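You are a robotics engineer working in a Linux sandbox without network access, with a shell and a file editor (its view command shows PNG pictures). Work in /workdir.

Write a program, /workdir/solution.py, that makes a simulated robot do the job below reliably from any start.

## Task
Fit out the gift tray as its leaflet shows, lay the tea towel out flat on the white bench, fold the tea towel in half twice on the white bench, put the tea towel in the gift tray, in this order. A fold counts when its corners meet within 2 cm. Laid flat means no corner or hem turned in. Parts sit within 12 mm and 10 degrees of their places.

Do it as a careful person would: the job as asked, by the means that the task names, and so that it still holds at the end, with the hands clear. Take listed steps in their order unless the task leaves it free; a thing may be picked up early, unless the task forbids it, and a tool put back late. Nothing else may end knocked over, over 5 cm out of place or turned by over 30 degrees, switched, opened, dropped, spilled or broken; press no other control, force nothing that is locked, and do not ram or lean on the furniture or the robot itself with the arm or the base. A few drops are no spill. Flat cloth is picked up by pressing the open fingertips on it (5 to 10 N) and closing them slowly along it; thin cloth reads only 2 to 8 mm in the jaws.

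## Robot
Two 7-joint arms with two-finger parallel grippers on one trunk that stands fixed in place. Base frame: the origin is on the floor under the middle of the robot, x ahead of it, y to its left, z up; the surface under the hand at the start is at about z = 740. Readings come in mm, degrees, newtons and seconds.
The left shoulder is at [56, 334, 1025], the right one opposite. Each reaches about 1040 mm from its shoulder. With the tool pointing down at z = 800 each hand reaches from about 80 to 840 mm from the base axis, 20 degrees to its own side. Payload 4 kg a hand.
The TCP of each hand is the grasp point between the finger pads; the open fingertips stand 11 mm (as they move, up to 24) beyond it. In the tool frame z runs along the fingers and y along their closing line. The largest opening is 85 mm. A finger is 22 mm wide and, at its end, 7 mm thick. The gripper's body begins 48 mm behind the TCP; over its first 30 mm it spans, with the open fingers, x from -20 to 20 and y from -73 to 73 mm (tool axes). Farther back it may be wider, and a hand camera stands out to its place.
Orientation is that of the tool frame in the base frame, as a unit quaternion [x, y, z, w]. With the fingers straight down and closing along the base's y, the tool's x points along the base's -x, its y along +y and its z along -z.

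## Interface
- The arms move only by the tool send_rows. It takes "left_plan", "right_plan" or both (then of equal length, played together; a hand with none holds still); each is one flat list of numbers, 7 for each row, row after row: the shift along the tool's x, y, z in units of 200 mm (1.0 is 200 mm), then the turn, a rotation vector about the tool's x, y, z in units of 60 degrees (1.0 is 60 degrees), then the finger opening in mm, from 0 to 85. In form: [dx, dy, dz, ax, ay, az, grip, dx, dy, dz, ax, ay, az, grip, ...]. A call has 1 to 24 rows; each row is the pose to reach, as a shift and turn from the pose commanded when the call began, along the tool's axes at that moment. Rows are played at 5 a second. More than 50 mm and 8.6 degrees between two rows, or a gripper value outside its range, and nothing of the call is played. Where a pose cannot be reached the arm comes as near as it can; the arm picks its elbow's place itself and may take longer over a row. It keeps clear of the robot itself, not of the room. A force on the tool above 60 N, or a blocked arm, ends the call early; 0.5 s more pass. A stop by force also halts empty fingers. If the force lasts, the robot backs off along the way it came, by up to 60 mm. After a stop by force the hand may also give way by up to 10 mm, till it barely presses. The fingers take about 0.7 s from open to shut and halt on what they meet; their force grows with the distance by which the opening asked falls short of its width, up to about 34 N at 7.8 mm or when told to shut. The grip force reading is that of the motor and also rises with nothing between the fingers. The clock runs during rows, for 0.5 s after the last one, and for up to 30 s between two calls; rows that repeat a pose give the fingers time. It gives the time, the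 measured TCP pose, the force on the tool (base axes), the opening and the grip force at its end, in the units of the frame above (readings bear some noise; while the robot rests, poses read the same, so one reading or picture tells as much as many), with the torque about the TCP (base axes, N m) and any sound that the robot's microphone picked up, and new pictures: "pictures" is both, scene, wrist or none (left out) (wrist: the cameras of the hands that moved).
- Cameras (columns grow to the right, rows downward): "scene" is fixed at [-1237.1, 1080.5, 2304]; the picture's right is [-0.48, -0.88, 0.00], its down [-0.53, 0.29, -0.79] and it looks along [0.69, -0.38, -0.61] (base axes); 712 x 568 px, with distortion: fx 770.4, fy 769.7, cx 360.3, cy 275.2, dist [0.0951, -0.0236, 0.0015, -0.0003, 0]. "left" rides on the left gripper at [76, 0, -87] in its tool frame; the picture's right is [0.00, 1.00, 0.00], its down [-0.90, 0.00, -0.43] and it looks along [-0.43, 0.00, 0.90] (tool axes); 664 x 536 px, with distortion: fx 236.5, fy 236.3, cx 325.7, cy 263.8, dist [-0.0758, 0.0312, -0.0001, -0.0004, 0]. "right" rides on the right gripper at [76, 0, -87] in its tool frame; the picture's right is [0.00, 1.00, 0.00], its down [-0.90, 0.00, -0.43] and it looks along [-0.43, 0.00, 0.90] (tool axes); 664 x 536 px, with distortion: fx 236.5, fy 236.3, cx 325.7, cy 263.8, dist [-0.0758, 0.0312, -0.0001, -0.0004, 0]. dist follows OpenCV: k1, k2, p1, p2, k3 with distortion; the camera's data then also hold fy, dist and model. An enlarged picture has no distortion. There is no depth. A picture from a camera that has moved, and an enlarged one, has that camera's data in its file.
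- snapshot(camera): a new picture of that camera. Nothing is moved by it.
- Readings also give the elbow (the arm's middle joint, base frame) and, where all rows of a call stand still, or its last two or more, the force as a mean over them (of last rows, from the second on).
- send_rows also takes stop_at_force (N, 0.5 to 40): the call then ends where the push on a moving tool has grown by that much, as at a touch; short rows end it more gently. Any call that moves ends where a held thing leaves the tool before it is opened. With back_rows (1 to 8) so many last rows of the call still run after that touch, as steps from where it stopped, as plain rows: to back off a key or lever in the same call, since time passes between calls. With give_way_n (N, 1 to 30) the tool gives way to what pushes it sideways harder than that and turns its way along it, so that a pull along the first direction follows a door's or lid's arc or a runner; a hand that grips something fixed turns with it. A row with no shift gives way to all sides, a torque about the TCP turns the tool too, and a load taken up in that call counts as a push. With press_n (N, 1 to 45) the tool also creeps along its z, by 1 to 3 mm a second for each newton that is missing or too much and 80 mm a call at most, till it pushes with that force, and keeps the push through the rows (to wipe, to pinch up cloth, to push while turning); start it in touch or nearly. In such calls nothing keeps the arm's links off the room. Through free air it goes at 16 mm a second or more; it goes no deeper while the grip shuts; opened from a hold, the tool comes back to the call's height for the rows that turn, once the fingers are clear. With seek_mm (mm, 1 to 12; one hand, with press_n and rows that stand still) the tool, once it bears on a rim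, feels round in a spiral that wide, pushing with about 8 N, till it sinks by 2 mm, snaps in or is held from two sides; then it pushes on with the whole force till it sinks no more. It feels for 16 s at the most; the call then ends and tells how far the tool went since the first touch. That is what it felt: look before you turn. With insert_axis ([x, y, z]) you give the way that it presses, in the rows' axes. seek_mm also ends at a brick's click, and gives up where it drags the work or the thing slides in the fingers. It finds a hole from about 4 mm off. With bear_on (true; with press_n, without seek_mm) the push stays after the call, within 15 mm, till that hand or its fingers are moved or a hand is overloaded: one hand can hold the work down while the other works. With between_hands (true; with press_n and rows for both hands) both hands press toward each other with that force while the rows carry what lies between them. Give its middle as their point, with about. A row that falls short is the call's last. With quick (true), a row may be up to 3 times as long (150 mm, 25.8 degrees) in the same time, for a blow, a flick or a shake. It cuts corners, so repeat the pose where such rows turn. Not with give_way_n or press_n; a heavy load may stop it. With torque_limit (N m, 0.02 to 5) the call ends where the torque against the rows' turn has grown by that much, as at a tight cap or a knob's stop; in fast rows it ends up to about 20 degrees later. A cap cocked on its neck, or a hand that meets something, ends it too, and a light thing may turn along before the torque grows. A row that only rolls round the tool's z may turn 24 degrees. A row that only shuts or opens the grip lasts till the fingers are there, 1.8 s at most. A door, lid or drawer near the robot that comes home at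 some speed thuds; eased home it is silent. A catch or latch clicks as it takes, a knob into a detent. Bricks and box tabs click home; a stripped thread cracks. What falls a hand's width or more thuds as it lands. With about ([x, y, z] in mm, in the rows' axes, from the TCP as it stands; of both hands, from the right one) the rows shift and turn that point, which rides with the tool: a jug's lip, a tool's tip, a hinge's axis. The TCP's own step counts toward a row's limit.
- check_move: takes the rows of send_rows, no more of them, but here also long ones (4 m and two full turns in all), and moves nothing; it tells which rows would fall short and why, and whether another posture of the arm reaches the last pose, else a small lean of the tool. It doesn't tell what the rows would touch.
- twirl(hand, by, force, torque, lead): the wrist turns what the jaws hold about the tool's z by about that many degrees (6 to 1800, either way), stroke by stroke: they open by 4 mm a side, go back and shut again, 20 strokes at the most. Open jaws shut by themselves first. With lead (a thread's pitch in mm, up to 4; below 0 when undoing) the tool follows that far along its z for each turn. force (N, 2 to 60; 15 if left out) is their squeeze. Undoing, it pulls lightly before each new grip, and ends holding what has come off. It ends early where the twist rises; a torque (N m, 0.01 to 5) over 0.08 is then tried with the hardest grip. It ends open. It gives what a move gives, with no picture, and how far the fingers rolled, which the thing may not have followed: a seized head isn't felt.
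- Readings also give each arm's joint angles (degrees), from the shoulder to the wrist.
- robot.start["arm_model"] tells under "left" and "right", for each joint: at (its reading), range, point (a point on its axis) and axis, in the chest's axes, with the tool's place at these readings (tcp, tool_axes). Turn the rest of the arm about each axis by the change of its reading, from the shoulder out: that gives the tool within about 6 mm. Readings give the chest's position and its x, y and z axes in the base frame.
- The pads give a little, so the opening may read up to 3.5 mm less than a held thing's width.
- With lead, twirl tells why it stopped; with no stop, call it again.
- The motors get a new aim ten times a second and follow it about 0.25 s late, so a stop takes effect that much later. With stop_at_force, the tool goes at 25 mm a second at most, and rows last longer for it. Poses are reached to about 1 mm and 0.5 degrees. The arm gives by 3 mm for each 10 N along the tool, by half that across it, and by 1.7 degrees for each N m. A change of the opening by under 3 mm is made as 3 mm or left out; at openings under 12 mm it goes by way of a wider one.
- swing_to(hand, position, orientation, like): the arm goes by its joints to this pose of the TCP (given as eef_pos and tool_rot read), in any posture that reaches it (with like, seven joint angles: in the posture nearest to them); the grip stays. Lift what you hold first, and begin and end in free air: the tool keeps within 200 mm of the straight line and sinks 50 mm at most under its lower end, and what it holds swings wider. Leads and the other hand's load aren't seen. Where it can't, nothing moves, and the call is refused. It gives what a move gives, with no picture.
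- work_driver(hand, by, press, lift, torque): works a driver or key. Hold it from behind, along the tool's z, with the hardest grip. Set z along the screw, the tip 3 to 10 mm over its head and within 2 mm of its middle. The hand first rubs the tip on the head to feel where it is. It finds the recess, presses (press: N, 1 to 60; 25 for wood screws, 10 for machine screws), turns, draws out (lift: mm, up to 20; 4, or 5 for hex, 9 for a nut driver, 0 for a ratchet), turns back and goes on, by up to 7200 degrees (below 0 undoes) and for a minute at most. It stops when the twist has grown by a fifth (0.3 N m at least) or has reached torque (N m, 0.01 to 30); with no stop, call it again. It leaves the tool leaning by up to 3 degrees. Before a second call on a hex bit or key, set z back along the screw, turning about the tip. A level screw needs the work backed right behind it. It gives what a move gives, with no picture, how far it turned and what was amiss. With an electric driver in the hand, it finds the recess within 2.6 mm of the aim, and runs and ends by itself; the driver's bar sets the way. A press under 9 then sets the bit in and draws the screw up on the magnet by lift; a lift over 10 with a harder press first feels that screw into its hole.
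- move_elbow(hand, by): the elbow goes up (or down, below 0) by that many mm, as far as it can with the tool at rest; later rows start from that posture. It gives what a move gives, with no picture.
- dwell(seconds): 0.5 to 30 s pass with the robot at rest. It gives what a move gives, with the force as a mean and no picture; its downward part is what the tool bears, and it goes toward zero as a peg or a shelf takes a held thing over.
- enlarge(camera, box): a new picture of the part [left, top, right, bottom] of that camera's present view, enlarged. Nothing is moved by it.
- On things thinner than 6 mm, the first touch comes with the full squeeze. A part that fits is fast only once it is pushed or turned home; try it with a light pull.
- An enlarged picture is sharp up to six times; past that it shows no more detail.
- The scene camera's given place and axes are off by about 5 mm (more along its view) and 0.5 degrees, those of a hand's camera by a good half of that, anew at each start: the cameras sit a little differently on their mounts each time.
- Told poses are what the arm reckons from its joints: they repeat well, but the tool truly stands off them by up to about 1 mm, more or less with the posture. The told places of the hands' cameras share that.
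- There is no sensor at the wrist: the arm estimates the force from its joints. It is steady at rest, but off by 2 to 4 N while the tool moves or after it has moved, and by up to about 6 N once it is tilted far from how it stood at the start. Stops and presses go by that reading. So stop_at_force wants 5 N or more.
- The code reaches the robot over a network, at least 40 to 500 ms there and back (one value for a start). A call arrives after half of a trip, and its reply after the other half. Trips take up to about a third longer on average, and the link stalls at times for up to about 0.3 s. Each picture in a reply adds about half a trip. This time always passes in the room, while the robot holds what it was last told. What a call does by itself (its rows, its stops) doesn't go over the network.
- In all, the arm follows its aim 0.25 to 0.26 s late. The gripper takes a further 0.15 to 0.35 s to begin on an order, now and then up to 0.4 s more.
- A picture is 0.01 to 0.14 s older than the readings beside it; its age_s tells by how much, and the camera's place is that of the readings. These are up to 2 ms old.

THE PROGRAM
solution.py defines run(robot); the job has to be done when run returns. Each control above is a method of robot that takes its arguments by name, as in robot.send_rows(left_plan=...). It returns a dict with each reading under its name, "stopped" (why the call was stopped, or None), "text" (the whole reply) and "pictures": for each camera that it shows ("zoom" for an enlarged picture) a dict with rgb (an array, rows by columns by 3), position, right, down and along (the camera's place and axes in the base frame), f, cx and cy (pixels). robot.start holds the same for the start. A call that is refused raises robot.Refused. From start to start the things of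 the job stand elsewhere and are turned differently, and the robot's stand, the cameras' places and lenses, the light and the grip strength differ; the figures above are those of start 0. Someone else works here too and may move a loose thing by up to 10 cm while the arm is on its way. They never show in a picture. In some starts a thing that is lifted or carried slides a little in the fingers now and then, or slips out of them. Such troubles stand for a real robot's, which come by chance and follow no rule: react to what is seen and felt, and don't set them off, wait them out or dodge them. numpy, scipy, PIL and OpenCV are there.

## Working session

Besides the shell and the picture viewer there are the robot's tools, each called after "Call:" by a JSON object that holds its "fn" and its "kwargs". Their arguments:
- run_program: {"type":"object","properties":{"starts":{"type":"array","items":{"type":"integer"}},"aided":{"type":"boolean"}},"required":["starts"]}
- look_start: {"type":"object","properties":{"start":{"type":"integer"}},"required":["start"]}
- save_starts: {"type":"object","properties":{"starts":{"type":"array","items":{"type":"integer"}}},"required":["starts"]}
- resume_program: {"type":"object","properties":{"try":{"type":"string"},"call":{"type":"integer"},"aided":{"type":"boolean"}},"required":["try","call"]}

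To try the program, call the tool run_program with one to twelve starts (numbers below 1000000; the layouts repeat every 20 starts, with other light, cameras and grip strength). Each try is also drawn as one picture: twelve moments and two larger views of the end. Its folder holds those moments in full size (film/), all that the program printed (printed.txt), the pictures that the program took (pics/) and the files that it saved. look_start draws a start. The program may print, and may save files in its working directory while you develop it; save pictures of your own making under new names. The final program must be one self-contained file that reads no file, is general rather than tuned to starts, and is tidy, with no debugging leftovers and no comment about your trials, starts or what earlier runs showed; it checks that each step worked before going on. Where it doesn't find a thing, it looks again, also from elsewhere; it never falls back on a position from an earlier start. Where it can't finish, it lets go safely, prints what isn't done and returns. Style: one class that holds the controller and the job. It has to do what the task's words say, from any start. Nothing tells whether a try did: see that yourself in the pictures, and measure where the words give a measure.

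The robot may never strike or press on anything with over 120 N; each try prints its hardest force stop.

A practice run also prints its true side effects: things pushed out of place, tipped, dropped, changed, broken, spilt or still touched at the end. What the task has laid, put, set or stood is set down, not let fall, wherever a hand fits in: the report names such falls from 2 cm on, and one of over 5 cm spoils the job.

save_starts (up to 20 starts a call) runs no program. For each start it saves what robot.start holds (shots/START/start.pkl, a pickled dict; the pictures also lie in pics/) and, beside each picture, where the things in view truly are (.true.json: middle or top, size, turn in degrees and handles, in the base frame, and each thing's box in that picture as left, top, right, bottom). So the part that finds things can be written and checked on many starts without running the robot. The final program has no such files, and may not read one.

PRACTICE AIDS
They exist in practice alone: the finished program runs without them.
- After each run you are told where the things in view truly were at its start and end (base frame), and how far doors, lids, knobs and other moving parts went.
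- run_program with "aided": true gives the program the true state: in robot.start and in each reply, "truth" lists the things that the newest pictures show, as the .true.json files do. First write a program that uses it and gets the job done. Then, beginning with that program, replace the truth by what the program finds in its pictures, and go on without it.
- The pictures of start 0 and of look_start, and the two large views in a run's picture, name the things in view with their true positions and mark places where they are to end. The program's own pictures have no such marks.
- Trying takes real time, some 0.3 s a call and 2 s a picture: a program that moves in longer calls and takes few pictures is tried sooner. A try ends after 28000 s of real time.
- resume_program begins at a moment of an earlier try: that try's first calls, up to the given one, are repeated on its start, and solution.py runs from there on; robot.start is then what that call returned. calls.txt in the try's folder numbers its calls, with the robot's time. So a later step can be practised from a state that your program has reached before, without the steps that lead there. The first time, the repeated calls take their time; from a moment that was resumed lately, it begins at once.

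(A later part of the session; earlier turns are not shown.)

```bash
cd /workdir/dev; cat p/2tray.py
```

```text
    # The tray and its parts

    def in_tray(self, x, y, z):
        return vec(self.tray + x * heading(self.skew) + y * heading(self.skew + 90), z)

    def survey(self):
        """Finds the tray, and with it the errors of the hands' cameras."""
        self.move({hand: [self.shifted(hand, vec(min(0, 430 - self.at[hand][0]), 0, max(0, 1080 - self.at[hand][2])))]
                   for hand in HANDS})
        self.swing('right', *PARKED['right'])
        self.swing('left', *camera_pose((480, 150), 1200, 180))
        self.search_tray()
        self.park('left')
        self.view(self.tray + (60, 0), 1130, hand='right')
        for hand in ('right', 'left'):
            views = [self.view(self.tray - 35 * heading(yaw), 1075, yaw, VIEW, hand) for yaw in (270, 180, 90)]
            fix, centre, angle, count = calibrate(views, self.tray, self.skew)
            if count > 45:
                self.fix[hand], self.tray, self.skew = fix, centre, angle
            if hand == 'right':
                self.park(hand)

    def search_tray(self):
        for place in ((480, 60), (520, -120), (450, 300)):
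            pic, places = self.view(place, 1200), raster((450, place[1] - 50), (300, 450), 4)
            contrast, centre, angle = best_rectangle(beige(tints(pic, places, RIM - 4, 0.6)), places,
                                                     (TRAY + 6, TRAY + 6), range(-40, 45, 5), 24, 2)
            if contrast > 0.5:
                self.tray, self.skew = centre, angle
                return
        raise Stuck("the gift tray wasn't found")

    def rim_seen(self, pic):
        """Measures the tray anew; tells whether it is in the picture."""
        centre, angle, points = fit_rim(pic, self.tray, self.skew, False)
        seen = np.bincount(points[:, 2].astype(int) % 2, minlength=2).min() > 2
        if seen:
            self.tray, self.skew = centre, angle
        return seen

    def view_tray(self):
        for yaw in (180, 150, 210):
            pic = self.view(self.in_tray(30, 40, 0)[:2], 1075, yaw + self.skew, VIEW)
            if self.rim_seen(pic):
                return pic
            self.search_tray()
        raise Stuck("the gift tray's rim can't be measured")

    def overviews(self):
        """Wide pictures of the bench, the parts' side first, each with the places in it that a hand can get at."""
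        for dx, dy in ((90, 680), (40, 250), (10, 560), (40, 800), (60, 0)):
            place = self.tray + (dx, dy)
            places = raster((self.tray[0] + 50, place[1]), (270, 390), 3)
            yield self.view(place, 1200), places, self.clear_of_leaflet(places)

    def clear_of_leaflet(self, places):
        x, y = np.moveaxis(places - self.tray, -1, 0)
        return (x < 90) | (y > 640) | (np.maximum(np.abs(x), np.abs(y)) < TRAY / 2 + 10)

    def carry(self, z, x, y):
        """Lifts the left hand's load to z and takes it over that place of the tray; tells whether it is still held."""
        here, goal = self.tip('left'), self.in_tray(x, y, z)
        way = [self.shifted('left', UP * 25), self.shifted('left', UP * (z - here[2]))]
        if here[1] > goal[1] + 300:
            way.append(pose((max(goal[0], 420), here[1] - 100, z), 180 + self.skew))
            way.append(pose((max(goal[0], 420), goal[1] + 200, z), 180 + self.skew))
        return self.go('left', *way, pose(goal, 180 + self.skew), rest=1) and self.holding('left')

    def find_divider(self):
        for pic, places, allowed in self.overviews():
            contrast, centre, angle = best_rectangle(purple(tints(pic, places, PART_TOP - 7, 0.6)) & allowed, places, (255, 8),
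                                                     range(-90, 90, 3), 10, 10)
            for _ in range(2 * (contrast > 0.45)):
                pic = self.view(centre - 35 * heading(180 + angle), 1075, 180 + angle, VIEW)
                guess, (centre, angle, length) = centre, fit_divider(pic, centre, angle)
                if abs(length - DIVIDER) < 10 and np.linalg.norm(centre - guess) < 15:
                    return centre, wrapped(angle, 0, 180)
        raise Stuck("the divider wasn't found standing")

    def take(self, top, axes, depth, opening, thickness):
        """Grips the thing whose top has that middle; tells whether it is in the fingers."""
        grasp = top + (depth - TIP) * axes[:, 2]
        self.go('left', (grasp - 45 * axes[:, 2], axes, opening), rest=2)
        if self.go('left', (grasp, axes), step=15, rest=1, stop_at_force=12):
            self.play({'left': [self.shifted('left', 0, BOX_GRIP * (thickness > BOX_GRIP))] * 3})
            if abs(self.width('left') - thickness) < 2.5:
                return True
        self.let_go('left', opening)
        return False

    def divider_seated(self):
        slot = self.in_tray(0, SLOT, 0)[:2]
        centre, angle, length = fit_divider(self.view_tray(), slot, self.skew)
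        return length > 230 and abs((centre - slot) @ heading(self.skew + 90)) < 6 and abs(angle - self.skew) < 3

    def seat_divider(self, offset):
        """Presses the divider, held that far from its middle, down lightly and jiggles it into its slots."""
        yaw = 180 + self.skew
        middle, k = self.in_tray(offset, SLOT, 800), np.arange(10)
        self.go('left', pose(middle, yaw), rest=2)
        self.play({'left': [self.shifted('left', 0)] * 6}, press_n=6)
        for size in (1, 1.7, 2.4, 3, 3, 4, 5, 6):
            if self.tip('left')[2] < 775 or self.width('left') < 1:
                break
            k += 10
            waves = size * np.sin(2 * np.pi * k[:, None] / (10, 6, 14))
            self.play({'left': [(vec(middle[:2] + wave[:2], self.at['left'][2]), downward(yaw + 0.3 * wave[2]), 0)
                                for wave in waves]}, press_n=6)
        self.play({'left': [self.shifted('left', 0)] * 4}, press_n=10)

    def fit_in_divider(self):
        for offset in (0, 45, -45, 20, 75, -75):
            centre, angle = self.find_divider()
            if not self.take(vec(centre + offset * heading(angle), PART_TOP), downward(180 + angle), 17, 13, 3):
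                continue
            if self.carry(850, offset, SLOT):
                self.rim_seen(self.picture('left', WIDE))
                self.seat_divider(offset)
            self.let_go('left', 16)
            if self.divider_seated():
                return
        raise Stuck("the divider isn't in its slots")

    def measure_box(self, colour, centre, angle):
        """Looks closely at a box: the middle and the axes of its lid, or None."""
        best = (0.0, None)
        for turn in (0, 25, -25):
            yaw = wrapped(angle + turn, 180, 180)
            pic = self.view(centre + turn * heading(yaw + 90), 960, yaw, CLOSE)
            places = raster(centre, 130, 2)
            contrast, centre, angle = spot_box(pic, colour, places, PART_TOP, self.clear_of_leaflet(places))
            if contrast < 0.3 and turn:
                break
            middle, axes, share = fit_lid(pic, centre, angle, (BOXES[colour][0], BOX_WIDTH), PART_TOP)
            if contrast > 0.3 and share > best[0] and axes[2, 2] > 0.75:
                best = (share, (middle, axes))
            if best[0] > 0.75:
                break
        return best[1]

    def find_box(self, colour):
        for pic, places, allowed in self.overviews():
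            contrast, centre, angle = spot_box(pic, colour, places, PART_TOP, allowed)
            lid = contrast > 0.22 and self.measure_box(colour, centre, angle)
            if lid:
                return lid
        raise Stuck(f"the {colour} box wasn't found")

    def box_seated(self, colour):
        """Looks whether the box is at its place, and feels with a light press whether it is all the way down."""
        pic = self.view_tray()
        goal = self.in_tray(BOXES[colour][1], BOX_ROW, PART_TOP)
        contrast, centre, angle = spot_box(pic, colour, raster(goal[:2], 90, 2), PART_TOP)
        if contrast < 0.2 or np.linalg.norm(centre - goal[:2]) > 11:
            return False
        self.go('left', (*pose(goal + 40 * UP, 180 + self.skew), 0), rest=2)
        self.go('left', pose(goal + UP, 180 + self.skew), step=12, stop_at_force=12)
        return self.tip('left')[2] < PART_TOP + 4

    def lower_box(self, colour):
        """Lowers the held box where the bay has most room for it and slides it to its place."""
        _, place, entry = BOXES[colour]
        yaw = 180 + self.skew
        for dx, dy in ((0, 0), (-4, -1), (4, -1), (0, -3), (-8, 0), (8, 0)):
            self.go('left', pose(self.in_tray(entry[0] + dx, entry[1] + dy, 828), yaw), rest=1)
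            if self.go('left', pose(self.in_tray(entry[0] + dx, entry[1] + dy, 788), yaw), step=12, stop_at_force=12):
                return self.go('left', pose(self.in_tray(entry[0] + dx, BOX_ROW, 788), yaw),
                               pose(self.in_tray(place, BOX_ROW, 788), yaw), step=10)
            self.go('left', self.shifted('left', UP * (830 - self.tip('left')[2])))
        self.go('left', pose(self.in_tray(0, -40, 830), yaw))
        self.go('left', pose(self.in_tray(0, -40, 774), yaw), step=12, stop_at_force=12)

    def fit_in_box(self, colour):
        for _ in range(6):
            middle, lid = self.find_box(colour)
            yaw = wrapped(bearing(lid[:, 0]), 180, 180)
            lean = np.degrees(np.arcsin(-lid[:2, 2] @ heading(yaw)))
            beside_divider = np.linalg.norm((middle - self.in_tray(0, BOX_ROW, 0))[:2] / (150, 30)) < 1
            if beside_divider and middle[2] < PART_TOP + 5:
                return self.box_seated(colour)
            depth = min(13, middle[2] - PART_TOP) if beside_divider else 13
            roll = np.degrees(np.arcsin(lid[:2, 2] @ heading(yaw + 90)))
            if not self.take(middle, downward(yaw, lean * (abs(lean) > 3.5), roll * (abs(roll) > 10)), depth, 62, BOX_WIDTH):
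                continue
            if self.carry(855, *BOXES[colour][2]):
                self.rim_seen(self.picture('left', WIDE))
                self.lower_box(colour)
            self.let_go('left', 56)
            if self.box_seated(colour):
                return True
        return False
```

```bash
cd /workdir/dev; cat p/3towel.py
```

```text
    # The towel's room on the bench

    def spot(self, x, y, height=0.0):
        """A place given from the bench's near edge and from the tray's side."""
        return vec(self.edge + x, self.side + y, BENCH + height)

    def over(self, hand):
        return self.tip(hand) - self.spot(0, 0)

    def depth(self, y):
        """How far it is from the near edge to the leaflet's foot."""
        return np.polyval(self.foot, np.clip(y, 20, 370))

    def measure_bench(self):
        """Finds the tray's side, the bench's near edge and the parts board."""
        self.view_tray()
        self.side = max(self.in_tray(x, TRAY / 2 + 3, 0)[1] for x in (-TRAY / 2, TRAY / 2))
        pic = self.view((self.tray[0], self.side + 300), 1200)
        places = raster((self.tray[0] - 150, self.side + 220), (170, 200), 1)
        lightness = np.median(np.nan_to_num(tints(pic, places, BENCH)[..., 2], nan=-2), axis=1)
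        self.edge = places[np.argmax(lightness > np.percentile(lightness, 70) - 0.25), 0, 0]
        places = raster(self.spot(200, 450)[:2], (170, 200), 2)
        tint = tints(pic, places, BENCH + 6, 1)
        board = ndimage.binary_opening((tint[..., 2] < -0.55) & (tint[..., 0] < 0) & (tint[..., 1] > 0.02), iterations=3)
        self.board = places[board][:, 1].min(initial=self.side + 500) - self.side
        self.foot = vec(0, 365)

    def measure_leaflet(self, pic, cloth):
        """Finds the line where the leaflet meets the bench, beside what the towel hides of it."""
        places = raster(self.spot(330, 190)[:2], (130, 200), 2)
        groove = ndimage.gaussian_filter1d(tints(pic, places, BENCH)[..., 2], 1.0, axis=0, order=2)
        hidden = cKDTree(cloth).query(places, distance_upper_bound=10)[0] < 10
        slants, lines = straight_edge(np.where(hidden, 0.1, np.nan_to_num(groove).clip(0, 0.012) / 0.012))
        best = np.argmax(lines.max(1))
        row = np.argmax(lines[best] > 0.7 * lines.max())
        if lines.max() > 0.35:
            self.foot = vec(slants[best], 200 + 2 * row - 190 * slants[best])

    def look(self, hand='left', leaflet=False):
        """Looks down on the bench for the towel: the places that it covers, its stripes and its butterflies."""
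        if hand == 'left' and not self.holding('right'):
            self.park('right')
        for x, y, z in ((235, 225, 1180), (200, 150, 1200)):
            pic = self.view(self.spot(x, y - 70 * (hand == 'right'))[:2], z - 40 * (hand == 'right'), 180, BROAD, hand)
            places = raster(self.spot(210, 300)[:2], (210, 297), 1.5)
            for again in (True, False)[not leaflet:]:
                towel = towel_in(pic, places, places[..., 0] < self.edge + self.depth(places[..., 1] - self.side) + 4)
                if again and len(towel[0]):
                    self.measure_leaflet(pic, towel[0])
            if len(towel[0]):
                return towel
        raise Stuck("the tea towel isn't on the bench")

    def off_leaflet(self, at, axes, opening=0):
        x, y, z = (at + hull(opening) @ axes.T - self.spot(0, 0)).T
        behind_tray = self.tray[0] - self.edge + TRAY / 2 + 45
        return np.all(z > 2 * (x - np.maximum(self.depth(y), behind_tray * (y < 0))))

    def clear(self, at, axes, opening):
        """Whether the hand has its fingertips over the bench and keeps off the tray, the leaflet and the parts board."""
        x, y, z = (at + hull(opening) @ axes.T - self.spot(0, 0)).T
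        tray = (y < 0) & (np.abs(x + self.edge - self.tray[0]) < TRAY / 2 + 12)
        tops = np.max([50 * tray, 10 * (y > self.board - 2), 28 * (y > self.board + 25)], axis=0)
        return x[:4].min() > -6 and not np.any((tops > 0) & (z < tops)) and self.off_leaflet(at, axes, opening)

    # Handling cloth

    def bear(self, ways, **options):
        """Moves hands that hold the cloth."""
        if not self.move(ways, **options) or not all(map(self.holding, ways)):
            raise Stuck("the tea towel was lost on the way")

    def hold(self, ways, **options):
        """Takes the cloth through each hand's (x, y, height, yaw) waypoints."""
        self.bear({hand: [reaching(hand, self.spot(*point[:3]), point[3]) for point in way] for hand, way in ways.items()}, **options)

    def line(self):
        """Where the middle of the line from the right hand to the left one is, and its bearing."""
        return vec((self.over('left') + self.over('right'))[:2] / 2, bearing(self.tip('left') - self.tip('right')))

    def take_line(self, roll=0):
        """Notes how far apart the hands are and how they stand to the line between them, but for that roll."""
        self.span = self.apart()
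        self.stance = {hand: turned(vec(-roll, 0, 0)) @ turned(-self.line()[2] * UP) @ self.axes[hand] for hand in HANDS}

    def line_ways(self, way):
        """Each hand's poses that take the line through (x, y, bearing, height, roll) waypoints; the hands turn and roll with it."""
        ways = {hand: [] for hand in HANDS}
        for x, y, angle, height, roll in way:
            for hand in HANDS:
                axes = turned(angle * UP) @ turned(vec(roll, 0, 0)) @ self.stance[hand]
                tip = self.spot(*(vec(x, y) + SIDE[hand] * self.span / 2 * heading(angle)), height)
                ways[hand].append(eased(hand, tip - TIP * axes[:, 2], axes, free=self.off_leaflet))
        return ways

    def carry_line(self, way):
        self.bear(self.line_ways(way), step=25, rest=1)

    def touching(self, hand, place, yaws, opening=50, lean=0):
        """Pose with both open fingertips just over place, as near to that lean as arm and room allow; None if there is none."""
        for yaw in yaws:
            for angle in sorted(range(-34, 35, 2), key=lambda angle: abs(angle - lean)):
                at, axes = pose(vec(place, BENCH + 2 + 11 * abs(heading(angle)[1])), yaw, angle)
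                if strain(hand, at, axes, 704) < 2 and abs(twist(hand, at, axes)) < 135 and self.clear(at, axes, opening):
                    return at, axes, opening

    def at_corner(self, hand, corner, slants=(0,), insets=(38, 57)):
        """Pose for pinching up a corner with the fingers closing along its first hem, or at a slant to it; else None."""
        point, closing, ridge = corner
        yaw = wrapped(ridge, 180 + bearing(point - SHOULDER[hand][:2]), 180)
        for slant in slants:
            for inset in insets:
                touch = self.touching(hand, point + inset * heading(closing) + STRIPE * heading(ridge), yaw + slant + vec(0, 180))
                if touch:
                    return touch

    def press(self, poses, force):
        """Sets each hand's fingertips down at its pose."""
        if not all(poses.values()):
            raise Stuck("the tea towel lies out of reach")
        middle = np.mean([at for at, _, _ in poses.values()], axis=0)
        aside = {hand: 25 * unit(at - middle) * (np.linalg.norm(at - middle) < 115) for hand, (at, _, _) in poses.items()}
        if not self.move({hand: [(at + 75 * UP + aside[hand], axes, opening), (at - 6 * axes[:, 2], axes)]
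                          for hand, (at, axes, opening) in poses.items()}):
            raise Stuck("the hands don't get at the tea towel")
        self.play({hand: [self.shifted(hand, 0)] * 7 for hand in poses}, press_n=force)
        self.yaw.update({hand: bearing(self.axes[hand][:, 1]) - 90 for hand in poses})

    def stroke(self, poses, drags, force=5):
        """Drags the cloth under each hand's pose along the bench."""
        self.press(poses, force)
        count = 3 + int(max(map(np.linalg.norm, drags.values())) / 8)
        self.play({hand: [self.shifted(hand, vec(min(1, k / count) * vec(drags[hand]), 0)) for k in range(1, count + 2)] for hand in poses},
                  press_n=force)
        self.move({hand: [self.shifted(hand, 90 * UP)] for hand in poses})

    def nip(self, hands, force=8):
        """Closes the pressed fingers on the cloth and lifts it a little; tells which hands have missed it."""
        self.play({hand: [self.shifted(hand, 0, self.grip[hand] * share) for share in (0.8, 0.6, 0.4, 0.2, 0, 0)] for hand in hands}, press_n=force)
        self.play({hand: [self.shifted(hand, height * UP) for height in (2.5, 2.5, 2.5, 8, 16, 25)] for hand in hands})
        return [hand for hand in hands if not self.holding(hand)]

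    def pinch(self, poses, force=8):
        """Pinches up the cloth under each hand's pose."""
        for _ in range(2):
            self.press(poses, force)
            poses = {hand: poses[hand] for hand in self.nip(poses, force)}
            if not poses:
                return
        raise Stuck("the tea towel wasn't pinched up")

    def pinch_corners(self, corners):
        self.pinch({hand: self.at_corner(hand, corner, (0, 30, -30, 60, -60)) for hand, corner in corners.items()})

    def open_fingers(self, hands, opening):
        """Opens the fingers without their digging into what lies below."""
        self.play({hand: [self.shifted(hand, UP * share * opening / 2 * abs(self.axes[hand][2, 1]), opening) for share in (0.5, 1, 1)]
                   for hand in hands})

    def release(self, *hands):
        self.open_fingers(hands, 42)
        ways = {hand: [self.shifted(hand, height * UP) for height in (15, 90)] for hand in hands}
        if not self.move(ways):
            self.move({hand: way[1:] for hand, way in ways.items()})

    def put_down(self):
        """Sets down in the middle of the towel's room whatever the hands still hold, and takes them away."""
        hands = list(filter(self.holding, HANDS))
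        self.move({hand: [self.shifted(hand, 0, 0 if hand in hands else 42)] * 2
                   + [self.shifted(hand, UP * max(0, 130 - self.over(hand)[2]))] for hand in HANDS})
        for hand in HANDS:
            if hand not in hands and self.axes[hand][2, 2] > -0.4:
                self.go(hand, self.shifted(hand, 150 * UP))
                self.swing(hand, *self.abreast(hand, 270))
            if hand not in hands and (hand == 'right' or hands):
                self.park(hand)
        if hands:
            half = np.clip(self.apart() / 2, 95, 130) * (len(hands) - 1)
            self.move({hand: [self.abreast(hand, half, 220)] for hand in hands})
            self.move({hand: [reaching(hand, self.spot(190, 220 + SIDE[hand] * half, height), FACING[hand]) for height in (480, 30)]
                       for hand in hands})
            self.release(*hands)

    def apart(self):
        return np.linalg.norm(self.tip('left') - self.tip('right'))

    def stretch(self, most):
        """Draws the hands apart till the cloth between them is taut; tells how far apart they may be."""
        middle, line = (self.tip('left') + self.tip('right')) / 2, unit(self.tip('left') - self.tip('right'))
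        pulls, span = [], self.apart()
        while True:
            pulls.append((vec(self.reply['right_wrist_force']) - self.reply['left_wrist_force']) @ line / 2)
            if pulls[-1] - min(pulls) > 2.7 or span > most or not all(map(self.holding, HANDS)):
                return span - 7
            span += 8
            self.move({hand: [self.shifted(hand, middle + SIDE[hand] * span / 2 * line - self.tip(hand))] for hand in HANDS}, rest=1)

    def draw_pair(self, way, y, span, **options):
        """Takes the middle of the line between the hands through (x, height) waypoints."""
        self.hold({hand: [(x, y + SIDE[hand] * span / 2, height, self.yaw[hand]) for x, height in way] for hand in HANDS}, **options)

    def settle(self):
        self.read(self.robot.dwell(seconds=1.5))

    # Getting hold of a long hem

    def abreast(self, hand, out=140, y=275):
        return reaching(hand, vec(480, y + SIDE[hand] * out, 1280), FACING[hand])

    def lift_heap(self, cloth, stripes):
        """Pinches up with the left hand the sharpest corner that it can get at, or else any part of the towel."""
        corners = [(point, *hems[::order]) for point, *hems in tips(cloth, stripes) for order in (1, -1)
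                   if point[0] < self.edge + self.depth(point[1] - self.side) - 25]
        inner = cloth[np.argsort(np.linalg.norm(cloth - self.spot(165, 230)[:2], axis=1))[::300]]
        corners += [(point - (STRIPE, 38), 90, 0) for point in inner]
        self.pinch_corners({'left': next((corner for corner in corners if self.at_corner('left', corner)), corners[0])})
        self.hold({'left': [(*self.over('left')[:2], 100, self.yaw['left'])]})

    def lowest_point(self, holder):
        """Brings the hanging towel's lowest point to the height of the other hand's camera and finds it from two sides."""
        hand, (place, way, _, asides) = OTHER[holder], HANGING[holder]
        eyes, points = [], []
        for _ in range(10):
            eye = vec(place + asides[0] * heading(way + 90) - 280 * heading(way), EYE - CAMERA[0])
            self.go(hand, level(eye, way, CAMERA[2]), rest=2)
            if not self.holding(holder):
                break
            pic = self.picture(hand)
            point = hanging_tip(pic, place, way, asides[0] - 15 if hand == 'right' else 140)
            rise = min(-60 if point is None else 45 if point[2] < EYE + 8 else EYE + 30 - point[2], HIGHEST - self.tip(holder)[2])
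            if point is None or abs(rise) > 20 and not points:
                eyes, points = [], []
                self.go(holder, self.shifted(holder, rise * UP), step=25)
                continue
            eyes, points, asides = eyes[-1:] + [pic['position']], points[-1:] + [point], asides[::-1]
            if len(points) == 2 and np.linalg.norm(crossing(eyes, points)[:2] - place) < 150:
                return crossing(eyes, points)
        raise Stuck("the hanging tea towel's lowest corner wasn't seen")

    def take_lowest(self, holder, height):
        """Lets the towel hang from one hand and grips its lowest corner with the other; tells how far down that was."""
        hand, (place, way, joints, _) = OTHER[holder], HANGING[holder]
        self.go(hand, (*self.abreast(hand, 270), 85))
        self.swing(hand, *level(vec(place, 1090), way, 200), joints)
        hang = pose(vec(place, height), 180 + bearing(place - SHOULDER[holder][:2]) - 90 * SIDE[holder], 0, 75 * SIDE[holder])
        if holder == 'left':
            self.go(holder, hang)
        else:
            self.swing(holder, *hang, (49, 15, 0, 50, 0, 40, 90))
        self.settle()
        for _ in range(3):
            corner = self.lowest_point(holder) + 20 * UP
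            self.go(hand, level(corner - 45 * UP, way, 60), level(corner - 25 * UP, way, 10), level(corner, way, -4), step=25, rest=1)
            self.play({hand: [self.shifted(hand, 0, 0)] * 5})
            if self.holding(hand):
                length = np.linalg.norm(self.at['left'] - self.at['right'])
                self.move({hand: [self.abreast(hand, np.clip(length / 2 - 5, 90, 140))] for hand in HANDS})
                return length
            self.go(hand, self.shifted(hand, -40 * (UP + self.axes[hand][:, 2]), 85))
        raise Stuck("the hanging tea towel's lowest corner wasn't gripped")

    def take_diagonal(self):
        """Goes hand after hand to the lowest corner till the hands hold opposite corners; tells how far these are apart."""
        holder = 'left'
        for count in range(5):
            length = self.take_lowest(holder, HIGHEST if count else 1450)
            if not self.holding(OTHER[holder]):
                break
            if count and length > 472 - 10 * count and self.holding(holder):
                return length
            self.play({holder: [self.shifted(holder, 0, 60)] * 4})
            holder = OTHER[holder]
        raise Stuck("opposite corners of the tea towel weren't found")

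    def take_hem(self, span):
        """Lays the towel down doubled along its diagonal and gets hold of both ends of the long hem that lies on top."""
        far, self.yaw = min(370, self.depth(200), self.depth(370)) - 5, dict(FACING)
        self.draw_pair([(far, 310)], 35 + span / 2, span - 10, rest=2)
        span = self.stretch(500)
        self.draw_pair([(far, 268), (far - 60, 235), (90, 60)], 35 + span / 2, span, step=28)
        self.hold({'left': [(70, 35 + span, 40, FACING['left'])], 'right': [(70, 35, 14, FACING['right'])]})
        self.release('right')
        cloth, stripes, _ = self.look('right', leaflet=True)
        if sum(extent(stripe) ** 2 * np.sign(np.subtract(*ends(stripe))[0]) for stripe in stripes[:4]) < 0:
            self.pinch_corners({'right': outermost(cloth, stripes, -30)})
            return
        self.pinch_corners({'right': outermost(cloth, stripes, -100)})
        self.release('left')
        self.pinch_corners({'left': outermost(cloth[cloth[:, 0] >= min(self.edge + 135, cloth[:, 0].max())], stripes, 30)})

    # Laying the towel out

    def lay_by_hem(self, way):
        """Lets the towel hang from its held hem and lays it down, away from the robot (way 1) or toward it (-1)."""
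        room, middle = min(self.depth(0), self.depth(TOWEL[1]), 365), min(self.board + 19, 500) / 2
        turn = 90 - self.line()[2]
        lifts = {hand: (*self.over(hand)[:2], 70, self.yaw[hand]) for hand in HANDS}
        self.yaw = {hand: yaw + turn * (yaw != FACING[hand]) for hand, yaw in self.yaw.items()}
        start, span = -16 if way > 0 else room - 5, min(self.apart() - 5, 395)
        self.hold({hand: [lifts[hand], (170, middle + SIDE[hand] * span / 2, 375, self.yaw[hand])] for hand in HANDS}, rest=2)
        span = self.stretch(420)
        self.draw_pair([(start, 338)], middle, span, step=28)
        self.settle()
        if way < 0:
            self.draw_pair([(start, 310), (start - 75, 265), (60, 55), (22, 22)], middle, span, step=28)
            return self.release(*HANDS)
        # The free hem goes down past the bench's edge, so that it is drawn up onto the bench and can't turn in.
        end = min(room - 6, 335) - STRIPE
        self.draw_pair([(start, 255), (start + 70, 240), (end - 35, 60)], middle, span, step=28)
        self.set_down({hand: vec(end, middle + SIDE[hand] * span / 2) for hand in HANDS}, way)

    def set_down(self, places, way):
        """Sets the held hem down backward and inward, so that its corners trail out, and drags it on to the places."""
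        self.hold({hand: [(*(place - (14 * way, 0)), 45, self.yaw[hand])] for hand, place in places.items()}, step=28)
        poses = {hand: self.touching(hand, self.spot(*place)[:2] - (0, 9 * SIDE[hand]), [self.yaw[hand]], 40) for hand, place in places.items()}
        if all(poses.values()) and self.move({hand: [(at - 3 * axes[:, 2] - (28 * way, 17 * SIDE[hand], 0), axes)]
                                              for hand, (at, axes, _) in poses.items()}, step=12):
            self.play({hand: [self.shifted(hand, share * vec(28 * way, 43 * SIDE[hand], 0), opening) for share, opening in zip(
                (0, 0, 0, 0.15, 0.32, 0.5, 0.68, 0.85, 1, 1), (0, 0, 14, 28, 42, 42, 42, 42, 42, 42))] for hand in HANDS}, press_n=4)
        self.release(*HANDS)

    def mend(self, cloth, hem, narrow):
        """Lifts a long hem beside its corners, so that these drop out from under it, and sets it down again."""
        corners, beyond = hem_corners(cloth, hem)
        way = -1 if beyond else 1
        self.pinch({hand: self.at_corner(hand, corner, insets=(50, 68)) for hand, corner in corners.items()})
        places = {hand: self.over(hand)[:2] + (way * lack, 0) for hand, lack in zip(HANDS, np.clip(narrow, 0, 12))}
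        self.hold({hand: [(*(place - (32 * way, 0)), 70, self.yaw[hand])] for hand, place in places.items()}, step=20, rest=2)
        self.set_down(places, way)

    def smooth(self, cloth, hem, narrow):
        """Strokes the corners of a long hem outward, to draw out the pleats that the fingers have left."""
        poses, drags = {}, {}
        for (hand, (point, along, across)), lack in zip(hem_corners(cloth, hem)[0].items(), np.clip(narrow, 0, 12)):
            poses[hand] = next(filter(None, (self.touching(hand, point + inset * heading(along) + STRIPE * heading(across),
                                                           [wrapped(across, 180, 180)], 0) for inset in (12, 24, 36))), None)
            drags[hand] = -(TOWEL[1] + 3 - extent(hem)) / 2 * heading(along) - lack * heading(across)
        self.stroke(poses, drags)

    def unfurl(self):
        """Gets the towel that hangs from the left hand by a long hem, and lays it down."""
        self.go('left', self.abreast('left'))
        self.take_hem(self.take_diagonal())
        self.lay_by_hem(-1)

    def spread(self):
        """Lays the towel out flat; gives its stripes, the far one first, and its butterflies."""
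        lays, touches, squared = 0, [], 0
        for count in range(40):
            cloth, stripes, marks = self.look(leaflet=count < 2)
            hems = sorted((stripe for stripe in stripes[:2] if extent(stripe) > 280), key=lambda stripe: -stripe[:, 0].mean())
            flaws = [flaw(cloth, hem) for hem in hems]
            laid = len(hems) == 2 and lies_square(hems)
            if laid and max(*flaws, narrowing(hems).max() - 4) < np.interp(squared, (0, 3, 8, 14), (5, 8, 8.5, 12)):
                return hems, marks
            squared += laid
            try:
                if laid and min(flaws) < 12 and max(flaws) < 45 and narrowing(hems).max() < 22 and len(touches) < 4 and touches.count(self.mend) < 3:
                    hem = hems[np.argmax(flaws)]
                    turned_in = corner_gap(cloth, hem) > 7 or max(flaws) > 26 or max(flaws) > 8 and self.smooth in touches[-1:]
                    touches.append(self.mend if turned_in else self.smooth)
                    touches[-1](cloth, hem, narrowing(hems))
                    continue
                touches = []
                for k in np.argsort(np.maximum(flaws, 8), kind='stable')[:2 * (lays < 5)]:
                    corners, beyond = hem_corners(cloth, hems[k])
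                    if flaws[k] < 30 and all(self.at_corner(hand, corners[hand]) for hand in HANDS):
                        lays += 1
                        self.pinch_corners(corners)
                        self.lay_by_hem(-1 if beyond else 1)
                        break
                else:
                    lays = 0
                    self.lift_heap(cloth, stripes)
                    self.unfurl()
            except Stuck as trouble:
                self.note(trouble)
                self.put_down()
        raise Stuck("the tea towel isn't laid flat")

    # Folding the towel and putting it away

    def folded(self, size):
        """Looks at the folded towel and checks its outline."""
        cloth, stripes, marks = self.look()
        cloth = cloth[cloth[:, 1] > self.side + 24]
        excess = oblong(cloth)[1] - size
        if excess.max() > 13 or excess.min() < -20:
            raise Stuck("the tea towel's corners don't meet")
        return cloth, stripes, marks

    def bring_in_reach(self, corners, marks):
        """Draws the flat towel toward the tray till the right hand can pinch its middle; tells where its corners then count."""
        middles = corners.mean(1)
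        way = next((way for way in range(0, 130, 10) if self.touching('right', middles[1] - (0, way - 8), [180])), 0)
        if not way:
            return corners
        self.stroke({hand: self.touching(hand, (max(middle[0], self.edge + 75), middle[1] - 45), [270], 30) for hand, middle in zip(HANDS, middles)},
                    {hand: (0, -way - 14) for hand in HANDS}, 8)
        return followed(corners, marks, self.look()[2])

    def lay_folded(self, x, hang, end):
        """Lets the towel hang by that much from the held line, and trails it onto the bench with the fold at y = end."""
        self.carry_line([(x, 330, 0, hang + 35, 60), (x, 410, 0, hang + 18, 70)])
        self.settle()
        self.carry_line([(x, 295, 0, hang - 22, 65), (x, end + 40, 0, 25, 50), (x, end, 0, 9, 50)])
        self.open_fingers(HANDS, 31)
        self.move(self.line_ways([(x, end - 22, 0, 40, 48), (x, end - 22, 0, 140, 25)]))

    def fold_once(self, corners, marks):
        """Lifts the flat towel by the middles of its long hems and lays it down doubled, the fold toward the tray."""
        corners = self.bring_in_reach(corners, marks)
        yaw = bearing((corners[:, 0] - corners[:, 1]).sum(0)) + 90
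        self.pinch({hand: self.touching(hand, middle + (0, 3.5), [yaw]) for hand, middle in zip(HANDS, corners.mean(1))})
        self.take_line()
        self.carry_line([(*self.line(), 60, 22)])
        self.span = max(self.span, self.stretch(self.span + 10))
        self.lay_folded(min(172, self.depth(100) - 166, self.depth(370) - 166), 194, 125)

    def drawn_in(self, hem, turn):
        """By how much the left hand's pinch has shortened the doubled towel's outline along its short hems."""
        places = hem + raster((0, -28), (185, 12), 1) @ (heading(turn), heading(turn + 90))
        stripes = purple(tints(self.picture('left'), places, BENCH + 3, 0.8))
        rows = np.flatnonzero(stripes.mean(1) > 0.3)
        return TOWEL[0] - 2 * STRIPE + 6 - np.ptp(rows) if len(rows) else 0

    def pinch_doubled(self, cloth, manners):
        """Pinches up the doubled towel at the ends of its middle line, till the lower layer comes along at the hems too."""
        middle, _, turn, _ = oblong(cloth)
        middle, out = middle - 2.5 * heading(turn), heading(turn + 90)
        along = (cloth[np.abs((cloth - middle) @ heading(turn)) < 25] - middle) @ out
        hem, fold = middle + np.percentile(along, 99.7) * out, middle + np.percentile(along, 0.3) * out
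        poses = {'right': self.touching('right', fold + 10 * out, [270 + turn])}
        for inset, lean, opening, force in manners:
            touch = self.touching('left', hem - inset * out, [270 + turn], opening, lean)
            self.pinch(dict(poses, left=touch), force)
            if self.drawn_in(hem, turn) > 22:
                return self.take_line()
            self.go('left', (touch[0] - 3 * touch[1][:, 2], touch[1]))
            self.play({'left': [self.shifted('left', 0, share * opening) for share in (0, 0, 0, 0.25, 0.5, 0.75, 1, 1, 1)]}, press_n=4)
            poses = {}
        raise Stuck("the doubled tea towel's lower layer doesn't come along")

    def fold_again(self):
        """Turns the doubled towel, held by its middle line, and lays it down with the new fold toward the tray."""
        start, x = self.line(), np.clip(self.depth(200) - 190, 135, 200)
        self.carry_line([(*(start + share * ((x, 110, 0) - start)), 190, 25 * share) for share in np.linspace(0, 1, 7)])
        self.lay_folded(x, 134, 150)

    def scoop(self, cloth, depth):
        """Slides a finger of each hand that far under the folded towel's last fold and lifts it."""
        middle, size, turn, _ = oblong(cloth)
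        folds = {hand: middle + SIDE[hand] * 88 * heading(turn) - size[1] / 2 * heading(turn + 90) for hand in HANDS}

        def steps(*rows):
            return {hand: [scooping(vec(folds[hand] + (SIDE[hand] * x, y), BENCH + z), opening) for x, y, z, opening in rows] for hand in HANDS}
        self.move(steps((25, -12, 120, 46), (0, -12, 50, 46)), rest=1)
        self.move(steps((0, -12, 1, 46)), step=15, rest=1)
        self.move(steps((0, depth, 0.5, 46)), step=10, rest=1)
        self.play(steps(*[(0, depth, 1, opening) for opening in (36, 26, 16, 0, 0)]))
        self.take_line(50)
        self.carry_line([(*(self.line() + (0, 45, 0)), 75, 40)])

    def stow(self):
        """Draws the scooped towel over the boxes into the tray's wide bay."""
        self.carry_line([(*self.line(), 230, 25)] + [
            (*(self.in_tray(0, y, 0) - self.spot(0, 0))[:2], self.skew, height, roll)
            for y, height, roll in ((215, 230, 15), (185, 158, 15), (95, 160, 15), (20, 118, 10), (-45, 55, 3), (-88, 17, 0))])
        # The trailing fingers brush the upright fold over as they leave.
        self.play({hand: [self.shifted(hand, vec(-y * heading(self.skew + 90), z), 20)
                          for y, z in ((0, 0), (0, 0), (8, 1), (16, 3), (20, 8), (26, 20), (32, 35), (32, 65), (25, 95))] for hand in HANDS})

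    def fetch(self):
        """Takes the towel from the tray by one of its butterflies and lays it on the bench."""
        self.park('right')
        places = raster(self.tray, 200, 1.5)
        printed = places[ndimage.binary_opening(green(tints(self.view(self.tray, 1150, 180, BROAD), places, TRAY_FLOOR + 12, 0.8)), iterations=2)]
        if not len(printed):
            raise Stuck("the tea towel wasn't found")
        place = printed[np.argmin(np.linalg.norm(printed - self.in_tray(0, -32, 0)[:2], axis=1))]
        self.go('left', (*pose(vec(place, PART_TOP + 25), 180), 50))
        self.go('left', pose(vec(place, TRAY_FLOOR), 180), step=12, stop_at_force=12)
        self.play({'left': [self.shifted('left', 0)] * 4}, press_n=8)
        if self.nip(['left']):
            raise Stuck("the tea towel wasn't pinched up")
        self.go('left', self.shifted('left', 330 * UP))
        self.unfurl()
```

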